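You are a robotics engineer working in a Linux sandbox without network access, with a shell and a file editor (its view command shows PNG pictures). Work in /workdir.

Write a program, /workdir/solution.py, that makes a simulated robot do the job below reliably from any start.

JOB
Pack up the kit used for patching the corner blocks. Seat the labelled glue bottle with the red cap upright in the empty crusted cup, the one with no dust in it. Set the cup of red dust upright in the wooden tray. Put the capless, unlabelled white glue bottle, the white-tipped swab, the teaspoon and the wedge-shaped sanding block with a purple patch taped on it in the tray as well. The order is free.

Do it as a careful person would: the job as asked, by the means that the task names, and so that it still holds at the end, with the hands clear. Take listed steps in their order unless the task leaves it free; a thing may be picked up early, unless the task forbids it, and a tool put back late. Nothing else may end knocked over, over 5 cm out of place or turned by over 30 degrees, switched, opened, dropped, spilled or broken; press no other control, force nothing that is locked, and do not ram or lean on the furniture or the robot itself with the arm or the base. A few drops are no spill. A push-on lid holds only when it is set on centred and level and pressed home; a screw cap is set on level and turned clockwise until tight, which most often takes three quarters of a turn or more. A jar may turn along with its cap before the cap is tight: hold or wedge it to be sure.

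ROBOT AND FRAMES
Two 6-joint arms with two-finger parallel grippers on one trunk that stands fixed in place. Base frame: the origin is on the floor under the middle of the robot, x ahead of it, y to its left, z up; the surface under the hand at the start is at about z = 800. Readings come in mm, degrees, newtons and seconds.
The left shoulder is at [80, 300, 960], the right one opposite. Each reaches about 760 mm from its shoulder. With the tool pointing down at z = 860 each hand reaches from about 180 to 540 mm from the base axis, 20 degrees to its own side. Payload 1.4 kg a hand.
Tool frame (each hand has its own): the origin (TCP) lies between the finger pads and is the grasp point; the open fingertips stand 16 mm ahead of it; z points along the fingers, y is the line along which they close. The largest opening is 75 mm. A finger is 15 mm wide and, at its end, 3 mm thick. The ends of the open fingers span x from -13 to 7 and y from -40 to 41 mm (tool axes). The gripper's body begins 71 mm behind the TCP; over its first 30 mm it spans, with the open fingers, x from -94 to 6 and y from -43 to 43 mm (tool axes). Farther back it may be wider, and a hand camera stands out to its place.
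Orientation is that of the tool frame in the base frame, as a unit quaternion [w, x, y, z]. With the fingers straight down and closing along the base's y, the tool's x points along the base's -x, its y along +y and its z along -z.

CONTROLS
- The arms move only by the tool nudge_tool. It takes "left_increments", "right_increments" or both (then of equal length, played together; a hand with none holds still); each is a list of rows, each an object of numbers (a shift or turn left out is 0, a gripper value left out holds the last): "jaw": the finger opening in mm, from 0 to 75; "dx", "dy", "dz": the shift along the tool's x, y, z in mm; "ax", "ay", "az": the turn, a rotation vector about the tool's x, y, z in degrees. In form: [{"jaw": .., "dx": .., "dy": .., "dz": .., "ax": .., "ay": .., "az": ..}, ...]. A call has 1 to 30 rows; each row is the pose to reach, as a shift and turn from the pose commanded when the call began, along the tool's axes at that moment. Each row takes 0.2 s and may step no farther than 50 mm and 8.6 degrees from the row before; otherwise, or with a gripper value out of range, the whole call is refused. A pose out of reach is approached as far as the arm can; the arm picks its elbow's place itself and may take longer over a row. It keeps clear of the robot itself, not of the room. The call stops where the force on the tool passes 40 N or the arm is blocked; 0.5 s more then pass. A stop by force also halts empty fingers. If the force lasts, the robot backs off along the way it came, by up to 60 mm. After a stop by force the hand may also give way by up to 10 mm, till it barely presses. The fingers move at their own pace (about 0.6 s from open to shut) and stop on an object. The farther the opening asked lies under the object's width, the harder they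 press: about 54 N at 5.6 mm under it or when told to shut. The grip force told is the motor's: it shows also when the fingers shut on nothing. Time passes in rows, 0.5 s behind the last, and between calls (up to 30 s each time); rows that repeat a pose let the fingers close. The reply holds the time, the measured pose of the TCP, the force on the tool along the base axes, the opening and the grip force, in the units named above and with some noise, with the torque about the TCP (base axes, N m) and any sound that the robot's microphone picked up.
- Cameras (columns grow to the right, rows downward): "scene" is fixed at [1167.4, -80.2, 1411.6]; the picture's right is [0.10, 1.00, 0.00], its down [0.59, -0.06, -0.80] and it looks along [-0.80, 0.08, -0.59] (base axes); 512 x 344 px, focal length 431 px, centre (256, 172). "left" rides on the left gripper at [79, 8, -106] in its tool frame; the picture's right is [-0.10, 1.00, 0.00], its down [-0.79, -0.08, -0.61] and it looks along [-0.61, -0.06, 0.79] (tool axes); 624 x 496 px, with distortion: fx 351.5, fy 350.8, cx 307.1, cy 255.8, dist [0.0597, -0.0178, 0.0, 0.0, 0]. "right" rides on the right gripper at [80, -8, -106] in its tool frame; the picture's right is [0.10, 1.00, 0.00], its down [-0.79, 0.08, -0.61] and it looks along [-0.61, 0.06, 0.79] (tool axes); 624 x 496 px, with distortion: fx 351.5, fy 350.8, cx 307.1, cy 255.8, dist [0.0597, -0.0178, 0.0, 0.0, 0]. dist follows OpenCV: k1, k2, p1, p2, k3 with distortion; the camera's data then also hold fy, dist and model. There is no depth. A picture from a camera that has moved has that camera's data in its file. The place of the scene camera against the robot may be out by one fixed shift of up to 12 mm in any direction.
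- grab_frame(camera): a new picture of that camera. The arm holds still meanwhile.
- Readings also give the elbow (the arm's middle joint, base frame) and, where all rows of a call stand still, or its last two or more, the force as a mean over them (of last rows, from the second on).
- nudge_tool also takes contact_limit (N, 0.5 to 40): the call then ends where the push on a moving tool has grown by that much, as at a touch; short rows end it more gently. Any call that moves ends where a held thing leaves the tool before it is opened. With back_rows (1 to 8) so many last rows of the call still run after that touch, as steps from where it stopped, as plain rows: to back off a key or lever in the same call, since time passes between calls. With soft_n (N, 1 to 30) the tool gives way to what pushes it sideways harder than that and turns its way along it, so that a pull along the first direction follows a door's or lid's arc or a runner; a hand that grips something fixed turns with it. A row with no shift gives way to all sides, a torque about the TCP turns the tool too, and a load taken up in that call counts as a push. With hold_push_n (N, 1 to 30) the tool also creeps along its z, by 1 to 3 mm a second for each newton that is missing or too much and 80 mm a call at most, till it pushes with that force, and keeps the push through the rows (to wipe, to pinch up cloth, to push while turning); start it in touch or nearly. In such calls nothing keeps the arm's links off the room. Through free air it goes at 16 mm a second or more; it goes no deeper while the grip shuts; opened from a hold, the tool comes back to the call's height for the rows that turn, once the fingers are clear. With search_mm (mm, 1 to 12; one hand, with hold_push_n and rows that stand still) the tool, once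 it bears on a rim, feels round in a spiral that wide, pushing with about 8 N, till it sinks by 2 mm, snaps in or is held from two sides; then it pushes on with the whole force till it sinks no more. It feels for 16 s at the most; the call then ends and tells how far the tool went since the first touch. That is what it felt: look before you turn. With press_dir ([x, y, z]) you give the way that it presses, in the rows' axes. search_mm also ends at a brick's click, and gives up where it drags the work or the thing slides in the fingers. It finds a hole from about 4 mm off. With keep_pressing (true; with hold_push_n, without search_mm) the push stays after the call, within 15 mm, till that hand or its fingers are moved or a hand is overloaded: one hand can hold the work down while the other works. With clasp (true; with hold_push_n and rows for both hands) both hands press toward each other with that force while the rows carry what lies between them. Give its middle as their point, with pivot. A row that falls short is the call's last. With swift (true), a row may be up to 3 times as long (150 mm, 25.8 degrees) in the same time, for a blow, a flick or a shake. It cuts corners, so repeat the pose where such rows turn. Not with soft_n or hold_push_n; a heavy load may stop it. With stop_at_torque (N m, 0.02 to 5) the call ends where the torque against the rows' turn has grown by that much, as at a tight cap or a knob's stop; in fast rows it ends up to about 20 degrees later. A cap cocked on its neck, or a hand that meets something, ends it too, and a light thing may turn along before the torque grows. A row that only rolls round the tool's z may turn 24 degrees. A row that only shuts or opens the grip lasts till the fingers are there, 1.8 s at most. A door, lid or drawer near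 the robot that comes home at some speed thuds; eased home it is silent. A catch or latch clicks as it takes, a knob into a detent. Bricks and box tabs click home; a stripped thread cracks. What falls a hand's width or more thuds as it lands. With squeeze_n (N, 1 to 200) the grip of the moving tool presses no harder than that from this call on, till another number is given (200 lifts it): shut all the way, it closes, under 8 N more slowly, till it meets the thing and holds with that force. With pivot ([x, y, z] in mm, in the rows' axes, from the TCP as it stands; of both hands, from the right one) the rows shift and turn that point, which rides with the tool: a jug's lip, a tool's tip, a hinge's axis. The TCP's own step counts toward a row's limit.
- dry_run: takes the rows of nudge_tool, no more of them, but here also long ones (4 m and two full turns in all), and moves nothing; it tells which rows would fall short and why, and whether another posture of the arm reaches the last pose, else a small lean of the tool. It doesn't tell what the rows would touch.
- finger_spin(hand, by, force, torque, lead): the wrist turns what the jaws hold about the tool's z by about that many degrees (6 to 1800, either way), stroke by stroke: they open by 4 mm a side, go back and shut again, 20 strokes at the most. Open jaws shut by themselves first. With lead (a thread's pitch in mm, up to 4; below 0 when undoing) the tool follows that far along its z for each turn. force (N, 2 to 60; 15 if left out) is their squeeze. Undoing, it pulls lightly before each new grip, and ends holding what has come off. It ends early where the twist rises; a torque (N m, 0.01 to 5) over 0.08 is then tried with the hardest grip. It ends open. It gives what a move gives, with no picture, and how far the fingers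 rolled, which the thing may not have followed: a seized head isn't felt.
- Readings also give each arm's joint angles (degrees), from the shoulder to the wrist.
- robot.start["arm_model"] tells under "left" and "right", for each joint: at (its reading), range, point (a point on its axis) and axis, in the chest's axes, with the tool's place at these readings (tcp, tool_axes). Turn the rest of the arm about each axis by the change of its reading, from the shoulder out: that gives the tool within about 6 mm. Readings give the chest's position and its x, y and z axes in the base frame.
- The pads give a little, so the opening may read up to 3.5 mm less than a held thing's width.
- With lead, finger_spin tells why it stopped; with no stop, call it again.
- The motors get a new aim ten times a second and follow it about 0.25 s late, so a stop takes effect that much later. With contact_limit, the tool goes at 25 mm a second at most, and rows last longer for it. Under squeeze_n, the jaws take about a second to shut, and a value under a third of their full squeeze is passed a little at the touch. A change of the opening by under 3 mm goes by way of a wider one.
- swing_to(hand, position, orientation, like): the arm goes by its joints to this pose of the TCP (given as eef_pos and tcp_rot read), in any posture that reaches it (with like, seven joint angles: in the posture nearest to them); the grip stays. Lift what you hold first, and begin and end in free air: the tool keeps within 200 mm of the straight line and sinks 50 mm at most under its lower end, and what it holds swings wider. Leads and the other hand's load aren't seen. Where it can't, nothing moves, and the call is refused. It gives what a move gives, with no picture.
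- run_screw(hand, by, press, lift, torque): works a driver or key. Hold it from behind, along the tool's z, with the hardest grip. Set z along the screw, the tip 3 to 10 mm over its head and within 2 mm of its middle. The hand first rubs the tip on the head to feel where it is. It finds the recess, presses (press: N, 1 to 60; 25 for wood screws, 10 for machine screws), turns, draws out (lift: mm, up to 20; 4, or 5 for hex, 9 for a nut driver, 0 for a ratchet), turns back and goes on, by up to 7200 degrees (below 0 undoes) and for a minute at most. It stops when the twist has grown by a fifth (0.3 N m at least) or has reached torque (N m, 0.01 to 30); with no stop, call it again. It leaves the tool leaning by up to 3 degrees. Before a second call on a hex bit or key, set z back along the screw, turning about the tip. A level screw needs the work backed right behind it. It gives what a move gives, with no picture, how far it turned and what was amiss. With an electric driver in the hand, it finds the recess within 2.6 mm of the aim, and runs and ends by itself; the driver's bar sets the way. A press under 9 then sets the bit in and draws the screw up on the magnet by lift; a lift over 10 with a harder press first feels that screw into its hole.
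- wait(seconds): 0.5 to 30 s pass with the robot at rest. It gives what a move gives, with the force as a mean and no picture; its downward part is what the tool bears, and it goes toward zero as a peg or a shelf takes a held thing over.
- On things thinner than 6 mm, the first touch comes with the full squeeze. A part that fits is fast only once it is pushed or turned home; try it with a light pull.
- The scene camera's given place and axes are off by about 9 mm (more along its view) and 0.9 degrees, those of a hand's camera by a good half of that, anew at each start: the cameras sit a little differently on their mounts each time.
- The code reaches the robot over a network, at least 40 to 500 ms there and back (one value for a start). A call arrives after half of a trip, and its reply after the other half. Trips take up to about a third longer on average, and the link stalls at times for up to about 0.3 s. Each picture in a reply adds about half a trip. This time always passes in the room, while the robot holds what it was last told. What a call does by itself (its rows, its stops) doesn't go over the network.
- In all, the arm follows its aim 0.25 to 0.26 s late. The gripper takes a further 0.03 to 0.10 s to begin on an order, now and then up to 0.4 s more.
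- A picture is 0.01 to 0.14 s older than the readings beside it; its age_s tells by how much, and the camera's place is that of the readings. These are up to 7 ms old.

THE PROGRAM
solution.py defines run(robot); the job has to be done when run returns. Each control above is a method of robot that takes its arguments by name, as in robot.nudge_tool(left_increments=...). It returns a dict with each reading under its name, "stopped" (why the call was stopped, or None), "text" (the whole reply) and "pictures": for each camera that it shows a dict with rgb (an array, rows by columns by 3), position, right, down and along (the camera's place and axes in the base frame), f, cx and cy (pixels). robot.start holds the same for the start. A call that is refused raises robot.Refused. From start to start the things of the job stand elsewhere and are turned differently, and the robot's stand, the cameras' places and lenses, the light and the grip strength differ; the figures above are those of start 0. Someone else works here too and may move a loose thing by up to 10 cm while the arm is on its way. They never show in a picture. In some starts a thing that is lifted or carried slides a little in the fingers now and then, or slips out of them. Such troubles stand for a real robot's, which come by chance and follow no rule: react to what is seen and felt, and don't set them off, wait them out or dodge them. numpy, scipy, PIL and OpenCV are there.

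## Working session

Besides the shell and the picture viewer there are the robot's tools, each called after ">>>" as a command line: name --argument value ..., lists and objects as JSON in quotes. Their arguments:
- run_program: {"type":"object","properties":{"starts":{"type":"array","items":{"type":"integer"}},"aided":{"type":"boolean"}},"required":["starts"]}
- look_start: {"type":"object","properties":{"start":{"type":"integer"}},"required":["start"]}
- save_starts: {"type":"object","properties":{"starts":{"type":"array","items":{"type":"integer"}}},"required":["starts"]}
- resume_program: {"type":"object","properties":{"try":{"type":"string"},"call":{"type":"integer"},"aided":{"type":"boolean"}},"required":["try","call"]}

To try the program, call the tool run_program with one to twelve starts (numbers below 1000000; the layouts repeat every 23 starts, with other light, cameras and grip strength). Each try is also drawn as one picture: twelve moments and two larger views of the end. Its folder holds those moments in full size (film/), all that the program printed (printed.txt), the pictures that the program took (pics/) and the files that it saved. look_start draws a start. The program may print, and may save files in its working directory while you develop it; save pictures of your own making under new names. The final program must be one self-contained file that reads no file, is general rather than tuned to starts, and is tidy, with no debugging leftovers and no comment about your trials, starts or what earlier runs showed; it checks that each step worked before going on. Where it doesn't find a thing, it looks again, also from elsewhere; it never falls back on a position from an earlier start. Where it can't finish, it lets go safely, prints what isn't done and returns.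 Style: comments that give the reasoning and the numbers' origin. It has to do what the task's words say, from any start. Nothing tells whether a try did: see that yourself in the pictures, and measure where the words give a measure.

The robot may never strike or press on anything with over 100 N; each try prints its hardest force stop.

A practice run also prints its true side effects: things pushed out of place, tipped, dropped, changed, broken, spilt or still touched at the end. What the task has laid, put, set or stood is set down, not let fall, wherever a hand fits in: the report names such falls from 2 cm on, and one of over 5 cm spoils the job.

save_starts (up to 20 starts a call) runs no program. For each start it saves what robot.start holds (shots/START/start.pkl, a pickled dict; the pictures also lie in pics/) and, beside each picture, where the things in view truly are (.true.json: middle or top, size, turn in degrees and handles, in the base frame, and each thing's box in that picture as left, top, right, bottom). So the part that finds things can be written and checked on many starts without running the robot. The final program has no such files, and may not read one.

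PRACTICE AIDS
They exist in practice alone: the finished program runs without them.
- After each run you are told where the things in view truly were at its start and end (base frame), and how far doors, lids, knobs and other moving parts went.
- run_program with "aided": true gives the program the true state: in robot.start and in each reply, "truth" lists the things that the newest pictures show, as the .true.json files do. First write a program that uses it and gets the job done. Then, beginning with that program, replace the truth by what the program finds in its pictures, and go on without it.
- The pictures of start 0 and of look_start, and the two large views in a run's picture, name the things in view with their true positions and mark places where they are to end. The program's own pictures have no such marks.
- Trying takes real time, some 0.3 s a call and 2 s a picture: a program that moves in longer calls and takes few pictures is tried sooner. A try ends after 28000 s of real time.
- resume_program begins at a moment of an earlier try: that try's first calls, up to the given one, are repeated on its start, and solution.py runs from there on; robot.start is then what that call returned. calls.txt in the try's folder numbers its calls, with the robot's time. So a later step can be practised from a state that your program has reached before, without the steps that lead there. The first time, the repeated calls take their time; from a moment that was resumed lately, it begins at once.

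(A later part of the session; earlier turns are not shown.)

```bash
cd /workdir && cat src/e_job.py
```

```text
# ---------------------------------------------------------------- moving
FRICTION = np.array([0.2, 0.7, 0.5, 0.37, 0.35, 0.37])  # degrees by which each joint trails its aim
OPEN = 75


class Setback(Exception):
    """A step did not work out; the job looks again and tries anew."""


class Arm:
    """Moves one hand to true poses. Rows count from the commanded pose, so that is kept here."""

    def __init__(self, robot, world, hand):
        self.robot, self.world, self.hand = robot, world, hand
        self.aim = world.joints[hand].copy()
        self.support = 0  # the upward force on the hand at the end of its last move

    def send(self, aims, jaw=None, **options):
        """Play joint aims, one to a row."""
        for first in range(0, len(aims), 30):
            batch = aims[first:first + 30]
            steps = to_six(inv(forward(self.hand, self.aim)) @ forward(self.hand, batch))
            rows = [dict(zip(("dx", "dy", "dz", "ax", "ay", "az"), step.tolist())) for step in steps]
            if jaw is not None:
                rows = [dict(row, jaw=float(jaw)) for row in rows]
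            try:
                reply = self.robot.nudge_tool(**{self.hand + "_increments": rows}, **options)
            except self.robot.Refused as refusal:
                raise Setback(f"a move of the {self.hand} arm was refused: {refusal}") from None
            self.world.read(reply)
            self.aim, self.support = batch[-1].copy(), reply[self.hand + "_force"][2]
            if reply["stopped"] or abs(self.aim - self.world.joints[self.hand]).max() > 6:  # far more than any sag
                self.aim = self.world.joints[self.hand].copy()
                raise Setback(f"the {self.hand} arm was stopped: {reply['stopped'] or 'it fell short'}")

    def glide(self, corners, pace=25, jaw=None):
        """Go through poses at up to `pace` mm a row, easing in and out."""
        hand, world = self.hand, self.world
        polar = np.array([to_polar(hand, pose) for pose in [world.pose(hand), *corners]])
        shares = np.linspace(0, len(corners), 40 * len(corners) + 1)
        fine = np.column_stack([np.interp(shares, range(len(polar)), column) for column in polar.T])
        poses = from_polar(hand, fine)
        distance, angle = apart(poses[:-1], poses[1:])
        rows = np.r_[0, np.cumsum(np.maximum(distance / pace, angle / 5) + 1e-6)]  # a row may turn 8.6 degrees
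        time = np.linspace(0, 1, int(1.3 * rows[-1]) + 3)[1:]
        at = rows[-1] * (time - 0.3 * np.sin(2 * np.pi * time) / (2 * np.pi))
        joints = world.joints_for(hand, from_polar(hand, np.column_stack([np.interp(at, rows, c) for c in fine.T])))[0]
        # Each joint is aimed ahead by its friction, in the direction in which it is moving.
        lead, last, aims = self.aim - world.joints[hand], world.joints[hand], []
        for wanted in joints:
            lead, last = np.clip(lead + 4 * (wanted - last), -FRICTION, FRICTION), wanted
            aims.append(wanted + lead)
        self.send(self.reachable(np.array(aims)), jaw)

    @staticmethod
    def reachable(aims):
        """Keep aims inside the joints' ranges, and the elbow short of straight."""
        low = JOINT_LOW + 1.0
        low[2] = ELBOW_STRAIGHT + 6
        return aims.clip(low, JOINT_HIGH - 1)

    def travel(self, goal, jaw=None):
        """Go to a pose by a way that is clear of everything known."""
        opening = max(self.world.opening[self.hand], jaw or 0)
        _, corners = plan_travel(self.world, self.hand, goal, opening)
        self.glide(corners[1:], 22 if self.world.held(self.hand) else 30, jaw)

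    def grip(self, jaw, squeeze=200):
        self.send(np.array([self.aim] * 2), jaw, squeeze_n=squeeze)

    def blocked(self, goal):
        """Whether the hand rests on something. The soft arm presses with about 0.6 N for each
        millimetre that it is held back; friction alone may feign the force or the gap, but not both."""
        return (self.world.pose(self.hand) - goal)[2, 3] > 12 and self.support > 7

    def settle(self, goal):
        """Make up for what is left of a move down, so that a stretched arm's grip is not too shallow."""
        if (self.world.pose(self.hand) - goal)[2, 3] > 5:
            left = self.world.joints_for(self.hand, goal)[0] - self.world.joints[self.hand]
            self.send(self.reachable(self.aim + np.outer((0.5, 1), left)))


# ---------------------------------------------------------------- the job
# The flat things go in first, while there is room for the fingers beside them.
GOALS = {SWAB: TRAY, SPOON: TRAY, CAPPED: CUP, DUST: TRAY, BLOCK: TRAY, BARE: TRAY}
# Places for a hand's camera to search from; together its views cover the bench within reach.
LOOKOUTS = [(480, -250), (640, -200), (560, -30), (480, 250), (650, 200), (600, 30), (420, -400), (420, 400)]


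class Job:
    """The steps of the job. Each raises a Setback unless it has seen or felt that it worked."""

    def __init__(self, robot):
        self.world = World(robot)
        self.arms = {hand: Arm(robot, self.world, hand) for hand in SIDE}
        self.parked = set()
        self.refuge = None  # where the held thing can be left if it can't go to its goal
        self.width = 0  # and how wide it is where the fingers hold it
        self.regripped = set()  # things that were already given a fresh grip for not showing in the fingers
        self.tries = Counter()  # how often each hand has gone for each thing
        self.lost = set()  # things that a whole hunt did not turn up

    def park(self, hand):
        """Out to the side and high: clear of the things, the other arm and the scene camera's view."""
        if hand not in self.parked:
            self.arms[hand].travel(from_polar(hand, np.array([65 * SIDE[hand], 270, 1030, 0, 0, 10])), OPEN)
            self.parked.add(hand)

    def take(self, hand):
        """Give one arm the bench to itself."""
        self.park(OTHER[hand])
        self.parked.discard(hand)
        return self.arms[hand]

    def nearer_hand(self, point):
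        middle = self.world.pose(TRAY)[1, 3] if TRAY in self.world.anchor else 0
        return "left" if point[1] > middle else "right"

    def view(self, hand, point, *focus, swing=0):
        """Look at a place from well above the tallest thing, with the place between the fingers."""
        tool = pointing((*point[:2], 990), azimuth(hand, np.asarray(point)) + swing, 15)
        polar = to_polar(hand, backed_off(tool, 0, 110))
        polar[1] = np.clip(polar[1], 240, 440)  # the radii that the arm reaches with ease at this height
        self.take(hand).travel(from_polar(hand, polar), OPEN)
        return self.world.look(hand, *focus)

    def overview(self):
        """Look with the scene camera while both arms are out of its way."""
        for hand in SIDE:
            self.park(hand)
        return self.world.look("scene")

    def survey(self):
        for hand, arm in self.arms.items():  # the hands start lower than the bottles' tops
            arm.glide([shift(z=90) @ self.world.pose(hand)])
        self.overview()
        self.hunt(*PARTS)

    def hunt(self, *names, near=None):
        """Look all over the bench until these things are known."""
        def missing():
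            return any(name not in self.world.anchor for name in names)

        if near is not None:
            self.overview()
        for point in LOOKOUTS if near is None else sorted(LOOKOUTS, key=lambda p: norm(p - near[:2])):
            if missing():
                self.view(self.nearer_hand(point), point)

    def find(self, name):
        """Get a good look at a thing: from three sides where it should be, or else wherever it has got to."""
        world = self.world
        for _ in range(3):
            point = None
            for swing in (0, 30, -30) * (name in world.anchor):
                point = world.place(name)
                if self.view(self.nearer_hand(point), point, name, swing=swing).get(name) and name in world.proven:
                    return
                world.mistrust(name)
            world.forget(name)
            self.hunt(name, near=point)
            if name not in world.anchor:
                self.lost.add(name)
                break
        raise Setback(f"the {name} was not found")

    def choose_grip(self, name):
        """The nearer hand takes a thing straight to its goal, unless another way is clearly safer:
        the other hand, or first laying a toppled bottle beside the tray. Each try counts against
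        the hand that made it, so that what fails again and again is tried from the other side."""
        nearer = self.nearer_hand(self.world.place(name))
        least, choice = math.inf, None
        for beside, hand in itertools.product((False, True)[:1 + self.toppled(name)], (nearer, OTHER[nearer])):
            handicap = 3 * beside + (hand != nearer) + 0.7 * self.tries[hand, name]
            if least > handicap + 0.5:
                cost, plan = plan_pick(self.world, hand, name, beside)
                if cost < min(HOPELESS, least - handicap):
                    least, choice = cost + handicap, (hand, plan)
        if choice is None:
            raise Setback(f"there is no safe grip on the {name}")
        self.tries[choice[0], name] += 1
        return choice

    def pick(self, name):
        """Come down on a thing in stages, checking at each that it is still where the plan has it."""
        hand, plan = self.choose_grip(name)
        world, arm = self.world, self.take(hand)
        planned = world.pose(name)

        def tool(share):
            """The hand's pose with this share of the way in still to go."""
            pose = squared(name, world.pose(name), plan) @ grip_pose(world, hand, name, plan)
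            return backed_off(pose, share * plan["up"], share * plan["back"])

        def check(tolerance):
            """The hand follows a small change; a greater one needs a new plan."""
            gone = world.look(hand, name).get(name) == 0  # from low down the tray's wall may merely hide it
            distance, _ = apart(planned, world.pose(name))
            _, angle = apart(level, tool(0))
            if gone or distance > tolerance or angle > 12:
                raise Setback(f"the {name} is not where it was seen")

        level = tool(0)
        arm.travel(tool(1), OPEN)
        check(20)
        planned = world.pose(name)
        arm.grip(plan["opening"])
        arm.glide([tool(0.7), tool(0.35)], 12)
        check(12)
        arm.glide([tool(0.15), tool(0)], 8)
        if arm.blocked(tool(0)):
            raise Setback(f"the hand could not get down to the {name}")
        arm.settle(tool(0))
        check(12)
        # Closing centres the thing and squares it to the pads; the rest of the miss stays in the grip.
        miss = from_six(to_six(inv(tool(0)) @ world.pose(hand)) * (1, 0, 1, 0, 1, 0))
        way_up, self.refuge = [tool(0.2), tool(0.45)], squared(name, world.pose(name), plan)
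        grip, rules = grip_pose(world, hand, name, plan) @ miss, grip_rules(world, name, "beside" in plan)
        self.width = rules["width"]
        arm.grip(0, rules["squeeze"])
        if not self.feels(hand):
            raise Setback(f"the fingers missed the {name}")
        world.hold(name, hand, grip)
        arm.glide(way_up, 10)
        self.check_hold(hand, name)
        if (world.pose(hand) @ inv(grip) - world.pose(name))[2, 3] > 14:  # about the length of the pads
            self.put_back(name)
            raise Setback(f"the {name} slid down in the fingers")
        if "beside" in plan:
            self.refuge = rest_pose(world, hand, name, grip, plan)
            self.put_back(name)

    def feels(self, hand):
        """Whether the fingers are stopped by something of about the held thing's width.
        The pads give, and a thing may sit askew; empty fingers shut to 0."""
        return max(self.width - 8, 0.8) < self.world.opening[hand] < self.width + 9

    def check_hold(self, hand, name, *focus, strictly=True):
        """The held thing must be felt and seen. Only one fresh grip is tried for one that is
        not seen as it should be, since the light may be to blame."""
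        if not self.feels(hand):
            raise Setback(f"the {name} slipped out of the fingers")
        scores = self.world.look(hand, name, *focus)
        if strictly and scores.get(name) == 0 and name not in self.regripped:
            self.regripped.add(name)
            self.put_back(name)
            raise Setback(f"the {name} was not seen sitting well in the fingers")
        return scores

    def put(self, hand, name):
        """Carry the held thing over its goal, look at both, and set it down."""
        world, arm, box = self.world, self.arms[hand], GOALS[name]

        def grip():
            return inv(world.pose(name)) @ world.pose(hand)

        def above(height):
            return shift(z=height) @ rest_pose(world, hand, name, grip(), plan) @ grip()

        def as_planned():
            """Whether the hand is over the planned place, and that is still about as safe."""
            shaded = world.pose(name)[2, 3] < BENCH + 40
            seen = self.check_hold(hand, name, box, strictly=not shaded)
            return (seen.get(box, 1) and norm((above(0) - world.pose(hand))[:2, 3]) < 15
                    and rest_cost(world, hand, name, grip(), plan) < cost + 3)

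        for _ in range(3):
            cost, plan = plan_rest(world, hand, name)
            if cost > HOPELESS:
                raise Setback(f"there is no safe place for the {name}")
            arm.travel(above(plan["rise"]))
            if as_planned():
                break
            arm.travel(backed_off(world.pose(hand), 50, 60))  # more of the goal shows from farther off
            self.check_hold(hand, name, box)
            world.look("scene", box)
        else:
            raise Setback(f"the {box} is not where it was seen")
        arm.glide([above(plan["rise"] - 10), above(12)], 10)
        if arm.blocked(above(12)):  # it hangs lower than it seems, so a fresh grip is needed
            arm.glide([above(plan["rise"] + 20)], 10)
            self.put_back(name)
            raise Setback(f"the {name} touched down too early")
        if not as_planned():
            raise Setback(f"the {name} or the {box} has shifted")
        self.set_down(hand, name, above(0), plan["rise"], plan["retreat"])
        if not world.look(hand, name).get(name):
            self.find(name)

    def set_down(self, hand, name, tool, rise, retreat):
        """Aiming 3 mm too low makes sure of the touch; the soft arm then presses with 2 N or so."""
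        world, arm = self.world, self.arms[hand]
        arm.glide([shift(z=6) @ tool, shift(z=-3) @ tool], 4)
        rests = world.pose(name)
        arm.grip(world.opening[hand] + RELEASE)
        world.stand(name, rests, 5)
        here = world.pose(hand)
        arm.glide([backed_off(here, share * rise, share * retreat) for share in (0.3, 1)], 10)
        arm.grip(OPEN)

    def recover(self):
        """After a setback: note what was lost, and lift the working hand clear."""
        world = self.world
        for hand in set(SIDE) - self.parked:
            arm, name = self.arms[hand], world.held(hand)
            if name and not self.feels(hand):
                world.stand(name, world.pose(name), 15)
                world.mistrust(name)
                name = None
            if not name and world.opening[hand] < 70:  # nothing may be pinched on the way up
                arm.grip(world.opening[hand] + RELEASE * (world.opening[hand] < 15))
            here = world.pose(hand)
            if here[2, 3] < 950:
                rise = min(70, 970 - here[2, 3])
                arm.glide([backed_off(here, share * rise, share * 20) for share in (0.3, 1)], 10)

    def put_back(self, name):
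        """Set the held thing down at its refuge, which is mostly where it came from."""
        hand = self.world.holder[name]
        tool = self.refuge @ inv(self.world.pose(name)) @ self.world.pose(hand)
        if apart(tool, self.world.pose(hand))[0] > 45:
            self.arms[hand].travel(shift(z=60) @ tool)
            self.arms[hand].glide([shift(z=12) @ tool], 10)
        self.set_down(hand, name, tool, 70, 20)

    def toppled(self, name):
        return name in ROUND and fallen(name, self.world.pose(name))

    def done(self, name):
        """Whether a thing has been recognised, and rests in its goal the right way up."""
        world = self.world
        return name in world.proven - set(world.holder) and world.inside(name, GOALS[name]) and not self.toppled(name)

    def fetch(self, name):
        """One try at bringing a thing to its goal, from wherever it is now."""
        world = self.world
        if name not in world.holder:
            if GOALS[name] not in world.anchor:
                self.find(GOALS[name])
            self.find(name)
            if self.done(name):
                return
            self.pick(name)
        if name in world.holder:
            self.put(world.holder[name], name)

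    def deliver(self, name):
        """Try several times, and in any case end with empty hands."""
        for _ in range(5):
            if not self.done(name) and name not in self.lost:
                self.attempt(self.fetch, name)
        for _ in range(3):
            if name in self.world.holder:
                self.attempt(self.put_back, name)

    def inspect(self):
        """Look over the packed kit from two sides, and search for whatever shows from neither."""
        looks = [self.view(hand, self.world.pose(TRAY)[:3, 3]) for hand in SIDE if TRAY in self.world.anchor]
        looks.append(self.overview())
        for name in GOALS:
            if self.done(name) and not any(scores.get(name) for scores in looks):
                self.attempt(self.find, name)

    def attempt(self, step, *arguments):
        try:
            step(*arguments)
        except Setback as setback:
            print(f"Setback: {setback}.")
            with contextlib.suppress(Setback):
                self.recover()


def run(robot):
    job = Job(robot)
    job.attempt(job.survey)
    for _ in range(2):  # the second round takes up whatever the inspection finds amiss
        if not all(map(job.done, GOALS)):
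            job.lost.clear()
            for name in GOALS:
                job.deliver(name)
            job.attempt(job.inspect)
    for hand in SIDE:
        job.attempt(job.park, hand)
    for name in GOALS:
        if not job.done(name):
            print(f"Not done: the {name} was not seen in the {GOALS[name]}.")
```

```bash
cd /workdir && cat src/a_geometry.py
```

```text
"""Packs the patching kit: the labelled bottle into the empty cup, the other five things into the tray.

Each thing is modelled as a few convex, coloured pieces and found by laying that shape over a picture.
A filter joins all pictures into the poses of the things and the errors of the arms and cameras. Grips,
resting places and ways are planned clear of everything in that filter. The things are then moved one
by one, with a look after each step; when a step fails, the thing is found again and tried anew.
"""
import contextlib
import itertools
import math
from collections import Counter
from functools import partial

import cv2
import numpy as np
from numpy.linalg import inv, norm
from scipy.spatial import ConvexHull
from scipy.spatial.transform import Rotation

BENCH = 800.0  # height of the work surface, from the task
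SIDE = {"left": 1, "right": -1}
OTHER = {"left": "right", "right": "left"}
rng = np.random.default_rng(0)  # for the random searches


# ---------------------------------------------------------------- poses
# A pose is a 4 x 4 matrix (mm); turns are rotation vectors in degrees.
# The helpers also take stacks of poses, so that many can be tried at once.

def vec(*components):
    return np.stack(np.broadcast_arrays(*components), -1).astype(float)


def unit(v):
    return v / (norm(v, axis=-1, keepdims=True) + 1e-9)


def frame(position=(0, 0, 0), turn=(0, 0, 0)):
    position, turn = np.broadcast_arrays(position, turn)
    pose = np.zeros(position.shape[:-1] + (4, 4))
    matrices = Rotation.from_rotvec(np.radians(turn).reshape(-1, 3)).as_matrix()
    pose[..., :3, :3] = matrices.reshape(position.shape + (3,))
    pose[..., :3, 3] = position
    pose[..., 3, 3] = 1
    return pose


def shift(x=0, y=0, z=0):
    return frame(vec(x, y, z))


def spin(x=0, y=0, z=0):
    return frame(turn=vec(x, y, z))


def from_six(six):
    return frame(six[..., :3], six[..., 3:])


def to_six(pose):
    turn = Rotation.from_matrix(pose[..., :3, :3].reshape(-1, 3, 3)).as_rotvec(degrees=True)
    return np.concatenate([pose[..., :3, 3], turn.reshape(pose.shape[:-2] + (3,))], -1)


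def apply(pose, points):
    """Points (n x 3) of a pose's own frame, in the frame that the pose is given in."""
    return np.asarray(points, float) @ np.swapaxes(pose[..., :3, :3], -1, -2) + pose[..., None, :3, 3]


def apart(a, b):
    """Distance (mm) and angle (degrees) between two poses."""
    six = to_six(inv(a) @ b)
    return norm(six[..., :3], axis=-1), norm(six[..., 3:], axis=-1)


def grid(*axes):
    return np.array(list(itertools.product(*axes)), float)


# ---------------------------------------------------------------- shapes
# Sizes were measured from pictures of the things. A thing's frame stands at the middle of
# its foot, with z up and x along its length.

class Part:
    """A convex piece of one colour."""

    def __init__(self, colour, corners):
        self.colour, self.corners = colour, np.array(corners, float)
        hull = ConvexHull(self.corners)
        self.planes = np.unique(hull.equations.round(5), axis=0)
        normals = hull.equations[:, :3]
        self.edges = np.array([  # two ends, and the normals of the two faces that meet there
            (self.corners[face[k - 1]], self.corners[face[k - 2]], normals[i], normals[j])
            for i, face in enumerate(hull.simplices) for k, j in enumerate(hull.neighbors[i])
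            if i < j and normals[i] @ normals[j] < 0.99999])
        low, high = hull.min_bound, hull.max_bound
        self.middle, self.radius = (low + high) / 2, norm(high - low) / 2
        self.halo = min(0.3 * np.median(high - low), 10)  # how far beside it colours are compared
        points = np.random.default_rng(0).uniform(low, high, (4000, 3))
        self.filling = points[(points @ self.planes[:, :3].T + self.planes[:, 3]).max(1) < 0][:24]

    def edge_samples(self, eye, spacing):
        """Points and directions along the outline and the sharp creases seen from the eye."""
        a, b, n1, n2 = self.edges.transpose(1, 0, 2)
        front1, front2 = ((eye - a) * n1).sum(1) > 0, ((eye - a) * n2).sum(1) > 0
        seen = (front1 != front2) | (front1 & ((n1 * n2).sum(1) < 0.75))  # a crease shows from 40 degrees on
        a, b = a[seen], b[seen]
        ends = np.cumsum(norm(b - a, axis=1))
        at = np.arange(spacing / 2, ends.max(initial=0), spacing)
        i = np.searchsorted(ends, at)
        along = unit(b - a)[i]
        return b[i] - along * (ends[i] - at)[:, None], along

    def entry(self, eye, points, margin=0.0):
        """Where the ray from the eye (0) through each point (1) enters the part; inf for a miss."""
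        depth = np.full(len(points), np.inf)
        near = norm(np.cross(unit(points - eye), self.middle - eye), axis=1) < self.radius + 2 * abs(margin)
        outside = self.planes[:, :3] @ eye + self.planes[:, 3] - margin
        closing = (eye - points[near]) @ self.planes[:, :3].T + 1e-9
        t = outside / closing
        enters = np.where(closing > 0, t, 0).max(1).clip(0)
        depth[near] = np.where(enters < np.where(closing < 0, t, np.inf).min(1), enters, np.inf)
        return depth


def lathe(*rings, sides=24):
    """Corners of a round piece from (radius, height) pairs."""
    angle = np.arange(sides) * 2 * np.pi / sides
    return np.vstack([vec(r * np.cos(angle), r * np.sin(angle), z) for r, z in rings])


def rod(height, *rings):
    """The same, lying along x at a height."""
    return lathe(*rings, sides=10)[:, [2, 0, 1]] + (0, 0, height)


def strip(colour, *stations):
    """A piece of sheet from (x, half its width, height)."""
    return Part(colour, [(x, side * y, z + t) for x, y, z in stations for side in (1, -1) for t in (0, 1)])


def tray_parts():
    """Four walls from one cross-section, and the floor."""
    corners = [(1, 1), (-1, 1), (-1, -1), (1, -1)]
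    profile = [(104.2, 84, 1), (104.2, 84, 49), (96.5, 76.3, 49), (95.8, 75.6, 8)]
    walls = [Part("tray", [(i * x, j * y, z) for i, j in (corners[k], corners[k - 1]) for x, y, z in profile])
             for k in range(4)]
    return walls + [Part("tray", grid((-96.5, 96.5), (-76.3, 76.3), (1, 7.9)))]


# A finger in sections, in the tool frame: (z, least x, thickness). Its other edge runs along x = 7.
FINGER = np.array([(16, -5, 2.3), (-6, -22.4, 6.3), (-20, -36, 13), (-50, -88, 25), (-58, -88, 28)])


def fingers(opening, sections=FINGER):
    return [Part("hand", [(x, side * (opening / 2 + y), z) for z, back, thick in sections
                          for x in (7, back) for y in (0, thick)]) for side in (1, -1)]


def hand_parts(opening):
    """What a hand hides in a picture: its fingers, its body and its wrist."""
    body, wrist = grid((-94, 8), (-65, 65), (-58, -100)), grid((-110, 0), (-45, 45), (-100, -270))
    return fingers(opening, FINGER[:2]) + fingers(opening, FINGER[1:]) + [Part("hand", body), Part("hand", wrist)]


TRAY, CUP, DUST, BLOCK, SWAB, SPOON = "tray", "empty cup", "dust cup", "sanding block", "swab", "teaspoon"
CAPPED, BARE = "labelled bottle", "capless bottle"
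BOTTLE = [Part("white", lathe((12.5, 0), (16.4, 3), (16.4, 49), (13.5, 58), (9, 66), (6.3, 73))),
          Part("white", lathe((6.3, 72), (5.8, 81), sides=12))]
PARTS = {
    TRAY: tray_parts(),
    CUP: [Part("cup", lathe((35, 0), (39.3, 5), (40.3, 61.7))), Part("cup", lathe((38.3, 60), (38.3, 61.8)))],
    DUST: [Part("cup", lathe((30, 0), (33.8, 5), (34.6, 63.7))), Part("dust", lathe((32.7, 62), (32.7, 63.8)))],
    CAPPED: BOTTLE + [Part("cap", lathe((6, 83.5), (6, 107), sides=12))],
    BARE: BOTTLE + [Part("white", lathe((2.6, 81), (1.3, 104), sides=8))],
    BLOCK: [Part("block", [(i * x, y, z) for i in (1, -1) for y in (-15.3, 15.3) for x, z in ((41.7, 0), (7, 35.8))]),
            Part("patch", [(-x, y, 43 - 1.032 * x + t) for x in (13, 39) for y in (-12, 12) for t in (-1, 0.3)])],
    SWAB: [Part("stick", rod(3.5, (2.1, -86), (2.1, 68))),
           Part("white", rod(4.5, (2.5, 64.5), (4.1, 70), (4.6, 76), (3.7, 82), (1, 86)))],
    SPOON: [Part("steel", lathe((1, 9.9), (0.6, 2)) * (22.9, 13.9, 1) + (48, 0, 0)),
            strip("handle", (25, 1.5, 12.5), (-50, 4.1, 0)),
            strip("handle", (-49, 4.1, 0), (-66, 4.1, 1.5), (-69, 2, 1.7))],
}
ROUND = (CUP, DUST, CAPPED, BARE)
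CORNERS = {name: np.vstack([part.corners for part in parts]) for name, parts in PARTS.items()}
# For keeping clear: boxes (x range, y range, z range). For round things x stands for the radius.
ANY = (-999, 999)
SOLIDS = {
    TRAY: [((96, 104.5), (-84, 84), (0, 50)), ((-104.5, -96), (-84, 84), (0, 50)),
           ((-104, 104), (76, 84.5), (0, 50)), ((-104, 104), (-84.5, -76), (0, 50))],
    CUP: [((37, 42), ANY, (0, 63))],
    DUST: [((32, 35.5), ANY, (0, 64)), ((-33, 33), ANY, (0, 39))],
    CAPPED: [((-17, 16.5), ANY, (0, 56)), ((-11, 11), ANY, (0, 68)), ((-6, 6), ANY, (0, 107))],
    BARE: [((-17, 16.5), ANY, (0, 56)), ((-11, 11), ANY, (0, 68)), ((-6, 6), ANY, (0, 104))],
    BLOCK: [((-x, x), (-15.5, 15.5), (0, z)) for x, z in ((42, 10), (30, 23), (16, 36))],
    SWAB: [((-86, 66), (-2, 2), (0, 6)), ((66, 86), (-5, 5), (0, 9))],
    SPOON: [((-70, 25), (-4, 4), (0, 13)), ((25, 71), (-14, 14), (0, 10))],
}
# Points that stand for each thing when it is tested against the others.
SKINS = {
    TRAY: grid((-100, 0, 100), (-80, 0, 80), (25,)),
    CUP: lathe((40, 3), (41, 62), sides=12),
    DUST: lathe((33, 1), (35, 30), (36, 63), sides=14),
    CAPPED: lathe((16, 1), (16.5, 25), (16.5, 50), (6, 78), (6, 107), sides=8),
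    BARE: lathe((16, 1), (16.5, 25), (16.5, 50), (6, 78), (2, 104), sides=8),
    BLOCK: np.vstack([grid((-42, -21, 0, 21, 42), (-15.5, 15.5), (1,)), grid((-7, 7), (-15.5, 15.5), (35,))]),
    SWAB: grid(np.linspace(-86, 86, 16), (-2, 2), (3,)),
    SPOON: np.vstack([grid(np.linspace(-70, 25, 8), (-3, 3), (4,)),
                      lathe((1, 5), sides=10) * (22.5, 14.2, 1) + (48, 0, 0)]),
}


def gap(name, pose, points):
    """Distance of points from a thing; below zero inside it."""
    local = apply(inv(pose), points)
    if name in ROUND:
        local = vec(np.hypot(local[..., 0], local[..., 1]), 0, local[..., 2])
    gaps = []
    for box in np.array(SOLIDS[name]):
        x, y, z = (abs(local[..., k] - box[k].mean()) - np.ptp(box[k]) / 2 for k in range(3))
        most = np.maximum(x, np.maximum(y, z))
        gaps.append(np.where(most < 0, most, np.sqrt(x.clip(0) ** 2 + y.clip(0) ** 2 + z.clip(0) ** 2)))
    return np.min(gaps, axis=0)


def laid(name, turn):
    """A thing turned over and laid on z = 0, with the middle of its main part over the origin."""
    corners = apply(frame(turn=turn), PARTS[name][0].corners)
    return frame((*-corners.mean(0)[:2], -corners[:, 2].min()), turn)


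# The ways in which a thing can come to rest, the usual one first. A dropped bottle mostly
# lies; the block may land on either flank or on either slope (which rises at 46 degrees).
FALLS = {CAPPED: [(0, 90, 0)], BARE: [(0, 90, 0)], BLOCK: [(90, 0, 0), (-90, 0, 0), (0, 134, 0), (0, -134, 0)]}
STANCES = {name: [np.eye(4)] + [laid(name, turn) for turn in FALLS.get(name, [])] for name in PARTS}


def stance(name, pose):
    """The way of resting that is nearest to a pose."""
    return max(STANCES[name], key=lambda lie: lie[2, :3] @ pose[2, :3])


def fallen(name, pose):
    return stance(name, pose) is not STANCES[name][0]


def footing(name, pose):
    """The level frame under a thing's middle, however it lies."""
    return pose @ inv(stance(name, pose))


# ---------------------------------------------------------------- arms
# Links and ranges are those of robot.start["arm_model"]. Joints: azimuth, shoulder, elbow,
# wrist pitch, wrist swing, roll.
UPPER_ARM, FOREARM, ELBOW_STRAIGHT = 264, math.hypot(60, 245), math.degrees(math.atan2(60, 245))
JOINT_LOW, JOINT_HIGH = np.array([(-140, -88, 2, -88, -88, -118), (140, 118, 175, 88, 88, 118)])


def shoulder(hand):
    return np.array([60, 300 * SIDE[hand], 960])


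def azimuth(hand, point):
    offset = point[..., :2] - shoulder(hand)[:2]
    return np.degrees(np.arctan2(offset[..., 1], offset[..., 0]))


def forward(hand, joints):
    """The tool pose for joint angles."""
    around, upper, elbow, pitch, swing, roll = np.moveaxis(joints, -1, 0)
    return (frame(shoulder(hand), vec(0, 0, around)) @ frame((20, 0, 0), vec(0, upper, 0))
            @ frame((0, 0, UPPER_ARM), vec(0, elbow, 0)) @ frame((-60, 0, 245), vec(0, pitch, 0))
            @ frame((0, 0, 73.8), vec(-swing, 0, 0)) @ spin(z=roll) @ shift(44, 0, 166.5))


def inverse(hand, tool):
    """Joint angles for a tool pose, and the distance from shoulder to wrist that it needs."""
    wrist = apply(tool, [(-44, 0, -166.5)])[..., 0, :]
    around = azimuth(hand, wrist)
    axes = spin(z=-around) @ tool
    pitch = np.arctan2(axes[..., 0, 2], axes[..., 2, 2]) % (2 * np.pi)
    swing, roll = np.arcsin(axes[..., 1, 2].clip(-1, 1)), np.arctan2(axes[..., 1, 0], axes[..., 1, 1])
    wrist = wrist - shoulder(hand)
    out = np.hypot(wrist[..., 0], wrist[..., 1]) - 20 - 73.8 * np.sin(pitch)
    up = wrist[..., 2] - 73.8 * np.cos(pitch)
    span = np.hypot(out, up)
    bend = np.arccos(np.clip((span ** 2 - UPPER_ARM ** 2 - FOREARM ** 2) / (2 * UPPER_ARM * FOREARM), -1, 1))
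    upper = np.arctan2(out, up) - np.arctan2(FOREARM * np.sin(bend), UPPER_ARM + FOREARM * np.cos(bend))
    upper, elbow, pitch, swing, roll = np.degrees([upper, bend, pitch, swing, roll])
    elbow = elbow + ELBOW_STRAIGHT
    return vec(around, upper, elbow, pitch - upper - elbow, swing, roll), span


def pointing(position, heading, tilt):
    """A tool pose whose fingers lean from straight down toward a heading; the camera trails behind."""
    return frame(position, vec(0, 0, heading)) @ spin(y=180 - np.asarray(tilt))
```

```bash
cd /workdir && cat src/c_world.py; cat build.py; cat dev/t_cap.py; cat dev/t_cyc.py; cat dev/n.sh
```

```text
# ---------------------------------------------------------------- what is where
FLOORS = {TRAY: 8, CUP: 3}  # thickness of their bottoms
BENCH_AREA = np.array([(280, -520), (830, 470)])  # all that an arm could reach
HEAP = 250  # the heap of corner blocks begins no nearer than this behind the tray's middle
BENCH_POINTS = grid(range(430, 740, 12), range(-400, 330, 15), (BENCH,))  # where the bench's colour is read
FOUND = 0.38  # in finding, a true match scores 0.45 to 0.75, a chance one under 0.35
PROVEN = 0.33  # the same, for a thing whose place another picture gave
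# In following, bare bench scores about 0.15, and a true match at least a tenth more than this:
KEPT = {TRAY: 0.48, CUP: 0.4, DUST: 0.4, CAPPED: 0.33, BARE: 0.31, BLOCK: 0.37, SWAB: 0.48, SPOON: 0.42}
PLAY = np.array([1.5, 1.5, 1.5, 0.4, 0.4, 0.4])  # what a hand's error changes by from posture to posture
# A held thing moves mostly in the plane of the pads: a little as it is gripped, and hardly at
# all from look to look, unless it slides.
SEATING, CREEP = (1.5, 0.5, 1.5, 1.5, 1.5, 1.5), (0.8, 0.2, 0.8, 0.3, 0.3, 0.3)


def camera_pose(picture):
    return np.vstack([np.column_stack([picture[k] for k in ("right", "down", "along", "position")]), (0, 0, 0, 1)])


def read_pose(reply, hand):
    turn = Rotation.from_quat(np.roll(reply[hand + "_tcp_rot"], -1)).as_rotvec(degrees=True)
    return frame(reply[hand + "_eef_pos"], turn)


class World:
    """A Kalman filter over the poses of the things and the errors of the cameras and joints.

    Readings are degrees and millimetres off, but a hand's camera sees both its fingertips and
    things of known size standing on the bench, which fixes where the fingers truly are."""

    def __init__(self, robot):
        self.robot = robot
        start = robot.start
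        blocks = ["scene", *PARTS, *itertools.product(SIDE, ("joints", "play", "mount"))]
        self.block = {key: slice(6 * i, 6 * i + 6) for i, key in enumerate(blocks)}
        self.error = np.zeros(6 * len(blocks))
        self.cover = np.zeros((len(self.error),) * 2)
        self.foot, self.holder = {}, {}  # what carries each thing: a level frame on the bench, or a hand
        self.anchor = {}  # the pose of each known thing in that frame
        self.upset = set()  # things that were dropped or missed, and so may have fallen over
        self.proven = set()  # things that a hand's camera has told from their likes
        self.bench = {camera: [] for camera in start["pictures"]}  # its colour in each picture so far
        self.scene = camera_pose(start["pictures"]["scene"])
        self.reset("scene", (10, 10, 12, 1, 1, 1))  # this and the spreads below follow the task's figures
        self.joints, self.opening, self.mount, self.calibrated = {}, {}, {}, dict.fromkeys(SIDE, 0)
        for hand in SIDE:
            self.mount[hand] = inv(read_pose(start, hand)) @ camera_pose(start["pictures"][hand])
            self.joints[hand] = inverse(hand, read_pose(start, hand))[0]
            self.reset((hand, "joints"), (1, 1, 1, 2, 2, 2))
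            self.reset((hand, "play"), PLAY)
            self.reset((hand, "mount"), (4, 4, 4, 0.6, 0.6, 0.6))
        self.read(start)

    def reset(self, key, spread):
        """Forget what is known of one error: it is zero, give or take `spread`."""
        block = self.block[key]
        self.error[block] = self.cover[block] = self.cover[:, block] = 0
        self.loosen(key, spread)

    def loosen(self, key, spread):
        self.cover[self.block[key], self.block[key]] += np.diag(np.square(spread))

    def read(self, reply):
        for hand in SIDE:
            self.opening[hand] = reply[hand + "_opening"]
            self.move_to(hand, read_pose(reply, hand))

    def move_to(self, hand, reading):
        """The farther a hand has gone, the less its last error says about the next."""
        distance, angle = apart(forward(hand, self.joints[hand]), reading)
        keep, block = math.exp(-distance / 400 - angle / 90), self.block[hand, "play"]
        self.error[block] *= keep
        self.cover[block] *= keep
        self.cover[:, block] *= keep
        self.loosen((hand, "play"), PLAY * math.sqrt(1 - keep ** 2))
        self.joints[hand] = inverse(hand, reading)[0]

    def pose(self, key, error=None):
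        """The true pose of a hand or a thing."""
        error = self.error if error is None else error
        if key in SIDE:
            joints = self.joints[key] + error[..., self.block[key, "joints"]]
            return forward(key, joints) @ from_six(error[..., self.block[key, "play"]])
        carrier = self.pose(self.holder[key], error) if key in self.holder else self.foot[key]
        return carrier @ from_six(error[..., self.block[key]]) @ self.anchor[key]

    def place(self, name):
        return footing(name, self.pose(name))[:3, 3]

    def camera(self, name, error=None):
        error = self.error if error is None else error
        if name == "scene":
            return self.scene @ from_six(error[..., self.block[name]])
        return self.pose(name, error) @ self.mount[name] @ from_six(error[..., self.block[name, "mount"]])

    def joints_for(self, hand, tools):
        """What the joints will read when the hand truly has these poses, and the arm's span then."""
        joints, span = inverse(hand, tools @ inv(from_six(self.error[self.block[hand, "play"]])))
        return joints - self.error[self.block[hand, "joints"]], span

    def standing(self, but=None):
        """The poses of all known things that no hand holds."""
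        return {name: self.pose(name) for name in self.anchor if name not in self.holder and name != but}

    def within(self, name, points):
        """Which points lie over the inside of the tray or of the empty cup."""
        local = apply(inv(self.pose(name)), points)[..., :2]
        return (abs(local) < (96.5, 76.5)).all(-1) if name == TRAY else norm(local, axis=-1) < 38.5

    def inside(self, name, box):
        return name in self.anchor and box in self.anchor and bool(self.within(box, self.place(name)[None])[0])

    def held(self, hand):
        return next((name for name, holder in self.holder.items() if holder == hand), None)

    def ground(self, points, but=None):
        """The height of what a thing would stand on at these points."""
        height = np.full(points.shape[:-1], BENCH)
        for name, floor in FLOORS.items():
            if name in self.anchor and name != but:
                height += floor * self.within(name, points)
        return height

    def stand(self, name, pose, doubt):
        """Note a thing as resting near this pose, to within `doubt` mm."""
        self.holder.pop(name, None)
        self.anchor[name], foot = stance(name, pose), footing(name, pose)
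        turn = math.degrees(math.atan2(foot[1, 0], foot[0, 0]))
        self.foot[name] = frame((*foot[:2, 3], self.ground(foot[None, :3, 3], name)[0]), (0, 0, turn))
        self.reset(name, (doubt, doubt, 0.4, 0.3, 0.3, 0 if name in ROUND and not fallen(name, pose) else doubt / 2))

    def hold(self, name, hand, grip):
        """Note a thing as held; `grip` is the tool's pose in the thing's frame."""
        self.holder[name], self.anchor[name] = hand, inv(grip)
        self.reset(name, SEATING)
        self.upset.discard(name)

    def mistrust(self, name):
        self.proven.discard(name)
        self.upset.add(name)

    def forget(self, name):
        self.holder.pop(name, None)
        self.anchor.pop(name, None)
        self.mistrust(name)

    def relative(self, camera, key, origin):
        """Where a camera should see a thing, as a small move from `origin`, and how each error bears on that."""
        errors = self.error + 0.01 * np.eye(len(self.error) + 1, len(self.error), -1)
        seen = to_six(inv(origin) @ inv(self.camera(camera, errors)) @ self.pose(key, errors))
        return seen[0], (seen[1:] - seen[0]).T / 0.01

    def doubt(self, view, camera, key):
        """Covariance of where a camera should see a thing, in the thing's own axes."""
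        _, slope = self.relative(camera, key, inv(view.pose) @ self.pose(key))
        return slope @ self.cover @ slope.T

    def absorb(self, view, camera, key, pose, parts=None):
        """Measure a thing closely and update the filter, unless that goes against all known so far."""
        fit = measure(view, key, pose, self.doubt(view, camera, key) + np.eye(6), parts)
        if fit is None:
            return False
        pose, rows, values = fit
        expected, slope = self.relative(camera, key, inv(view.pose) @ pose)
        rows, surprise = rows @ slope, values - rows @ expected
        spread = rows @ self.cover @ rows.T
        chi_square = surprise @ np.linalg.solve(spread + np.eye(6), surprise)
        if chi_square > 45:  # a true match gives about 6, one for each freedom
            return False
        gain = self.cover @ rows.T @ inv(spread + np.eye(6) * max(1, chi_square / 6))  # odd readings count less
        self.error += gain @ surprise
        self.cover -= gain @ rows @ self.cover
        self.aim(view, camera)
        return True

    def aim(self, view, camera):
        """Bring a view up to date with the filter."""
        view.pose = self.camera(camera)
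        view.blockers = {name: (PARTS[name], self.pose(name)) for name in self.anchor}
        view.blockers.update({hand: (view.hands[hand], self.pose(hand)) for hand in SIDE})

    def follow(self, view, camera, key, parts=None):
        """Search for a thing as far round its expected pose as the filter is in doubt."""
        pose = self.pose(key)
        values, vectors = np.linalg.eigh(self.doubt(view, camera, key))
        spread = vectors * np.sqrt(values.clip(0)) * 1.3
        rounds = 3 + int(math.log2(1 + norm(spread[:3]) / 2))
        return ranked(climb(view, key, pose, spread, rounds, FOLLOWING, parts) for _ in range(rounds - 2))[0]

    def barred(self, view, name, pose):
        """Whether a match must be false, since the thing can't stand there."""
        others, place = self.standing(but=name), footing(name, pose)[:3, 3]
        if (place[:2] < BENCH_AREA[0]).any() or (place[:2] > BENCH_AREA[1]).any():
            return True
        boxes = [box for box in FLOORS if box in others and self.within(box, place[None])[0]]
        if (boxes and name in FLOORS) or (CUP in boxes and name == DUST):
            return True
        # The corner blocks heaped behind the kit have the sanding block's shape, but no patch.
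        if name == BLOCK and TRAY in others and place[0] - others[TRAY][0, 3] > HEAP:
            return "patch" not in Outline(view, name, pose).on
        points = apply(pose, np.vstack([SKINS[name], PARTS[name][0].filling]))
        return any(gap(other, at, points).min() < -5 or (other in (DUST, CAPPED, BARE) and norm(at[:3, 3] - place) < 25)
                   for other, at in others.items())

    def seek(self, view, name, area):
        """Search an area for a thing that stands free of the others."""
        ground, barred = partial(self.ground, but=name), partial(self.barred, view, name)
        lies = STANCES[name] if name in self.upset else STANCES[name][:1]
        return ranked(search(view, name, lie, *area, ground, barred) for lie in lies)[0]

    def snap(self, camera):
        """Take a picture and make it ready for matching."""
        picture = self.robot.grab_frame(camera=camera)["pictures"][camera]
        if camera in SIDE:
            self.move_to(camera, camera_pose(picture) @ inv(self.mount[camera]))
        view = View(picture, {hand: hand_parts(self.opening[hand]) for hand in SIDE})
        self.aim(view, camera)
        # A camera keeps its exposure, so earlier pictures stand in where little bench shows.
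        pixels = view.pixels(BENCH_POINTS[view.shows(BENCH_POINTS)])
        if len(pixels) >= 40:
            self.bench[camera].append(np.median(view.sample(view.colour, pixels), axis=0))
        view.classify(np.median(self.bench[camera][-5:] or [np.median(view.colour[-100:], axis=(0, 1))], axis=0))
        return view

    def roam(self, view, camera, name, keenly):
        """The best match for a thing that has slid in the fingers or been moved, by up to 10 cm."""
        pose = self.pose(name)
        if name in self.holder:  # each is held over its balance, so it slides straight down
            spread = self.relative(camera, name, inv(view.pose) @ pose)[1][:, self.block[name]] * SEATING
            drops = range(6, 31, 4)  # from what following covers to the length of the pads, twice over
            return ranked(climb(view, name, shift(z=-drop) @ pose, spread, 3, FOLLOWING) for drop in drops)[0]
        matches = []
        score, there = self.seek(view, name, (pose[:2, 3] - 130, pose[:2, 3] + 130))
        if score > FOUND:
            matches.append(climb(view, name, there, level_spread(name, there, 1.5, 1.5, 1), 2, FOLLOWING))
        if keenly:  # colour can't be relied on from close by, so edges alone are tried as well
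            spread = level_spread(name, pose, 12, 12, 8)
            matches += [climb(view, name, pose, spread * wider, 6, FOLLOWING) for wider in (1, 1, 2.5, 2.5)]
        enough = min(0.4, 0.7 * Outline(view, name, pose).share)  # a mere scrap of outline fits anywhere
        matches = [(score, at) for score, at in matches
                   if Outline(view, name, at).share > enough and not self.barred(view, name, at)]
        return ranked([*matches, (0.0, pose)])[0]

    def relocate(self, name, pose):
        """Note that a thing has slid or been moved. What stands in it has gone along."""
        if name in self.holder:
            self.hold(name, self.holder[name], inv(pose) @ self.pose(self.holder[name]))
            return
        was, others = self.pose(name), self.standing(but=name)
        riders = {other: at for other, at in others.items() if name in FLOORS and self.inside(other, name)}
        self.stand(name, pose, 15)
        if apart(was, pose)[0] > 25 or stance(name, was) is not stance(name, pose):
            self.proven.discard(name)
        for other, at in riders.items():
            self.stand(other, self.pose(name) @ inv(was) @ at, 10)

    def look(self, camera, *focus):
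        """Take a picture and learn from it, with most care for the things in focus.
        Gives the score of each thing that it shows, and 0 for one that it should show but doesn't."""
        view = self.snap(camera)
        # The wide-open fingertips tell how the camera sits on its hand.
        if camera in SIDE and self.opening[camera] > 70 and self.calibrated[camera] < 3:
            tips = fingers(self.opening[camera], FINGER[:2])
            score, pose = self.follow(view, camera, camera, parts=tips)
            self.calibrated[camera] += bool(score > PROVEN and self.absorb(view, camera, camera, pose, tips))

        # Large things first: they fix the camera, and the search for the small ones narrows.
        scores, doubtful = {}, []
        for name in [name for name in PARTS if name in self.anchor]:
            outline = Outline(view, name, self.pose(name))
            if not outline.usable or outline.share < (0.15 if name in focus else 0.3):
                continue
            if name in self.holder:
                self.loosen(name, CREEP)
            scores[name], pose = self.follow(view, camera, name)
            if name in focus or not (scores[name] > KEPT[name] + 0.12 and self.absorb(view, camera, name, pose)):
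                doubtful.append(name)

        # Whatever is in focus or fits badly may have moved: its old place has to beat the best other.
        for name in doubtful:
            score, pose = self.follow(view, camera, name)
            other, there = self.roam(view, camera, name, name in focus)
            # The fingers' own edges flatter false matches in the hand, so a slide has to be plain.
            lead = other - score - 0.1 * (name in self.holder)
            stays = score > KEPT[name] and lead < 0.06 and self.absorb(view, camera, name, pose)
            if not stays and other > KEPT[name] and lead > -0.03:
                self.relocate(name, there)
                self.absorb(view, camera, name, there)
                score = other
            scores[name] = score * (score > KEPT[name])

        # Things that are not known yet are sought all over the bench.
        for name in [name for name in PARTS if name not in self.anchor]:
            score, pose = self.seek(view, name, BENCH_AREA)
            if score > FOUND:
                self.stand(name, pose, 40)
                self.absorb(view, camera, name, pose)
                scores[name] = score
        if camera in SIDE:
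            self.proven.update(name for name, score in scores.items()
                               if score and likeness(view, name, self.pose(name)) > PROVEN)
        return scores
import glob,sys
src=''.join(open(f).read() for f in sorted(glob.glob('/workdir/src/[a-z]_*.py')))
open('/workdir/dev/sol.py','w').write(src)
mode=sys.argv[1] if len(sys.argv)>1 else None
if mode=='final': open('/workdir/solution.py','w').write(src)
elif mode: open('/workdir/solution.py','w').write(src+'\n\n'+open(f'/workdir/dev/{mode}.py').read())
from t_plan import *
def one(s):
    w=make(s); out=[]
    if CAPPED not in w.anchor or CUP not in w.anchor: return s,'-'
    for h in SIDE:
        c,v=plan_pick(w,h,CAPPED); out.append('%s %.1f h%.0f t%.0f'%(h[0],c,v['height'],v['tilt']))
    return s,w.place(CAPPED)[:2].round(),w.place(CUP)[:2].round(),*out
if __name__=='__main__':
    from multiprocessing import Pool
    for r in Pool(2).map(one,range(23)): print(*r)
import pickle,glob,sys,numpy as np
rows=[]
for d in sorted(sum([glob.glob(f'runs/{p}_*') for p in sys.argv[1:]],[])):
    try: R=pickle.load(open(d+'/cyc.pkl','rb'))
    except Exception: continue
    for r in R:
        a=r['a'];e=r.get('d') or r.get('c') or r.get('b') or a
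        r['start']=d.split('start')[1];r['slide']=a[2]-e[2];r['pop']=e[4];r['lost']='d' not in r;r['H']=r['h']+r['err2'][2];rows.append(r)
print(len(rows))
for sq in sorted({int(r['squeeze']) for r in rows}):
    print('squeeze',sq)
    for lo,hi in [(0,3),(3,11.0),(11.0,11.6),(11.6,12.3),(12.3,13.6),(13.6,16),(16,19),(19,40)]:
        S=[r for r in rows if r['squeeze']==sq and lo<=r['a'][0]<hi]
        if S: print(' op %4.1f-%4.1f n=%3d H %3.0f..%3.0f  h %3.0f..%3.0f pops %d lost %d slides'%(lo,hi,len(S),min(r['H'] for r in S),max(r['H'] for r in S),min(r['h'] for r in S),max(r['h'] for r in S),sum(r['pop'] for r in S),sum(r['lost'] for r in S)),[(r['start'],round(r['slide'])) for r in S if r['slide']>3.5],'tilt max',max((r.get('c') or r['a'])[3] for r in S))
for s in sorted({r['start'] for r in rows}):
    print(s,' '.join('%.0f:%.1f%s'%(r['h'],r['a'][0],'*'*(r['squeeze']>30)+'P'*r['pop']) for r in sorted([r for r in rows if r['start']==s],key=lambda r:r['h'])))
#!/bin/bash
# n.sh RUN from to : notes between call numbers, without the lag columns
awk -v a=$2 -v b=$3 '$1>=a && $1<=b' /workdir/runs/$1*/notes.txt | sed -E 's/ lag \[[^]]*\]//; s/\.( |\])/\1/g; s/ +/ /g' | cut -c1-190
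```

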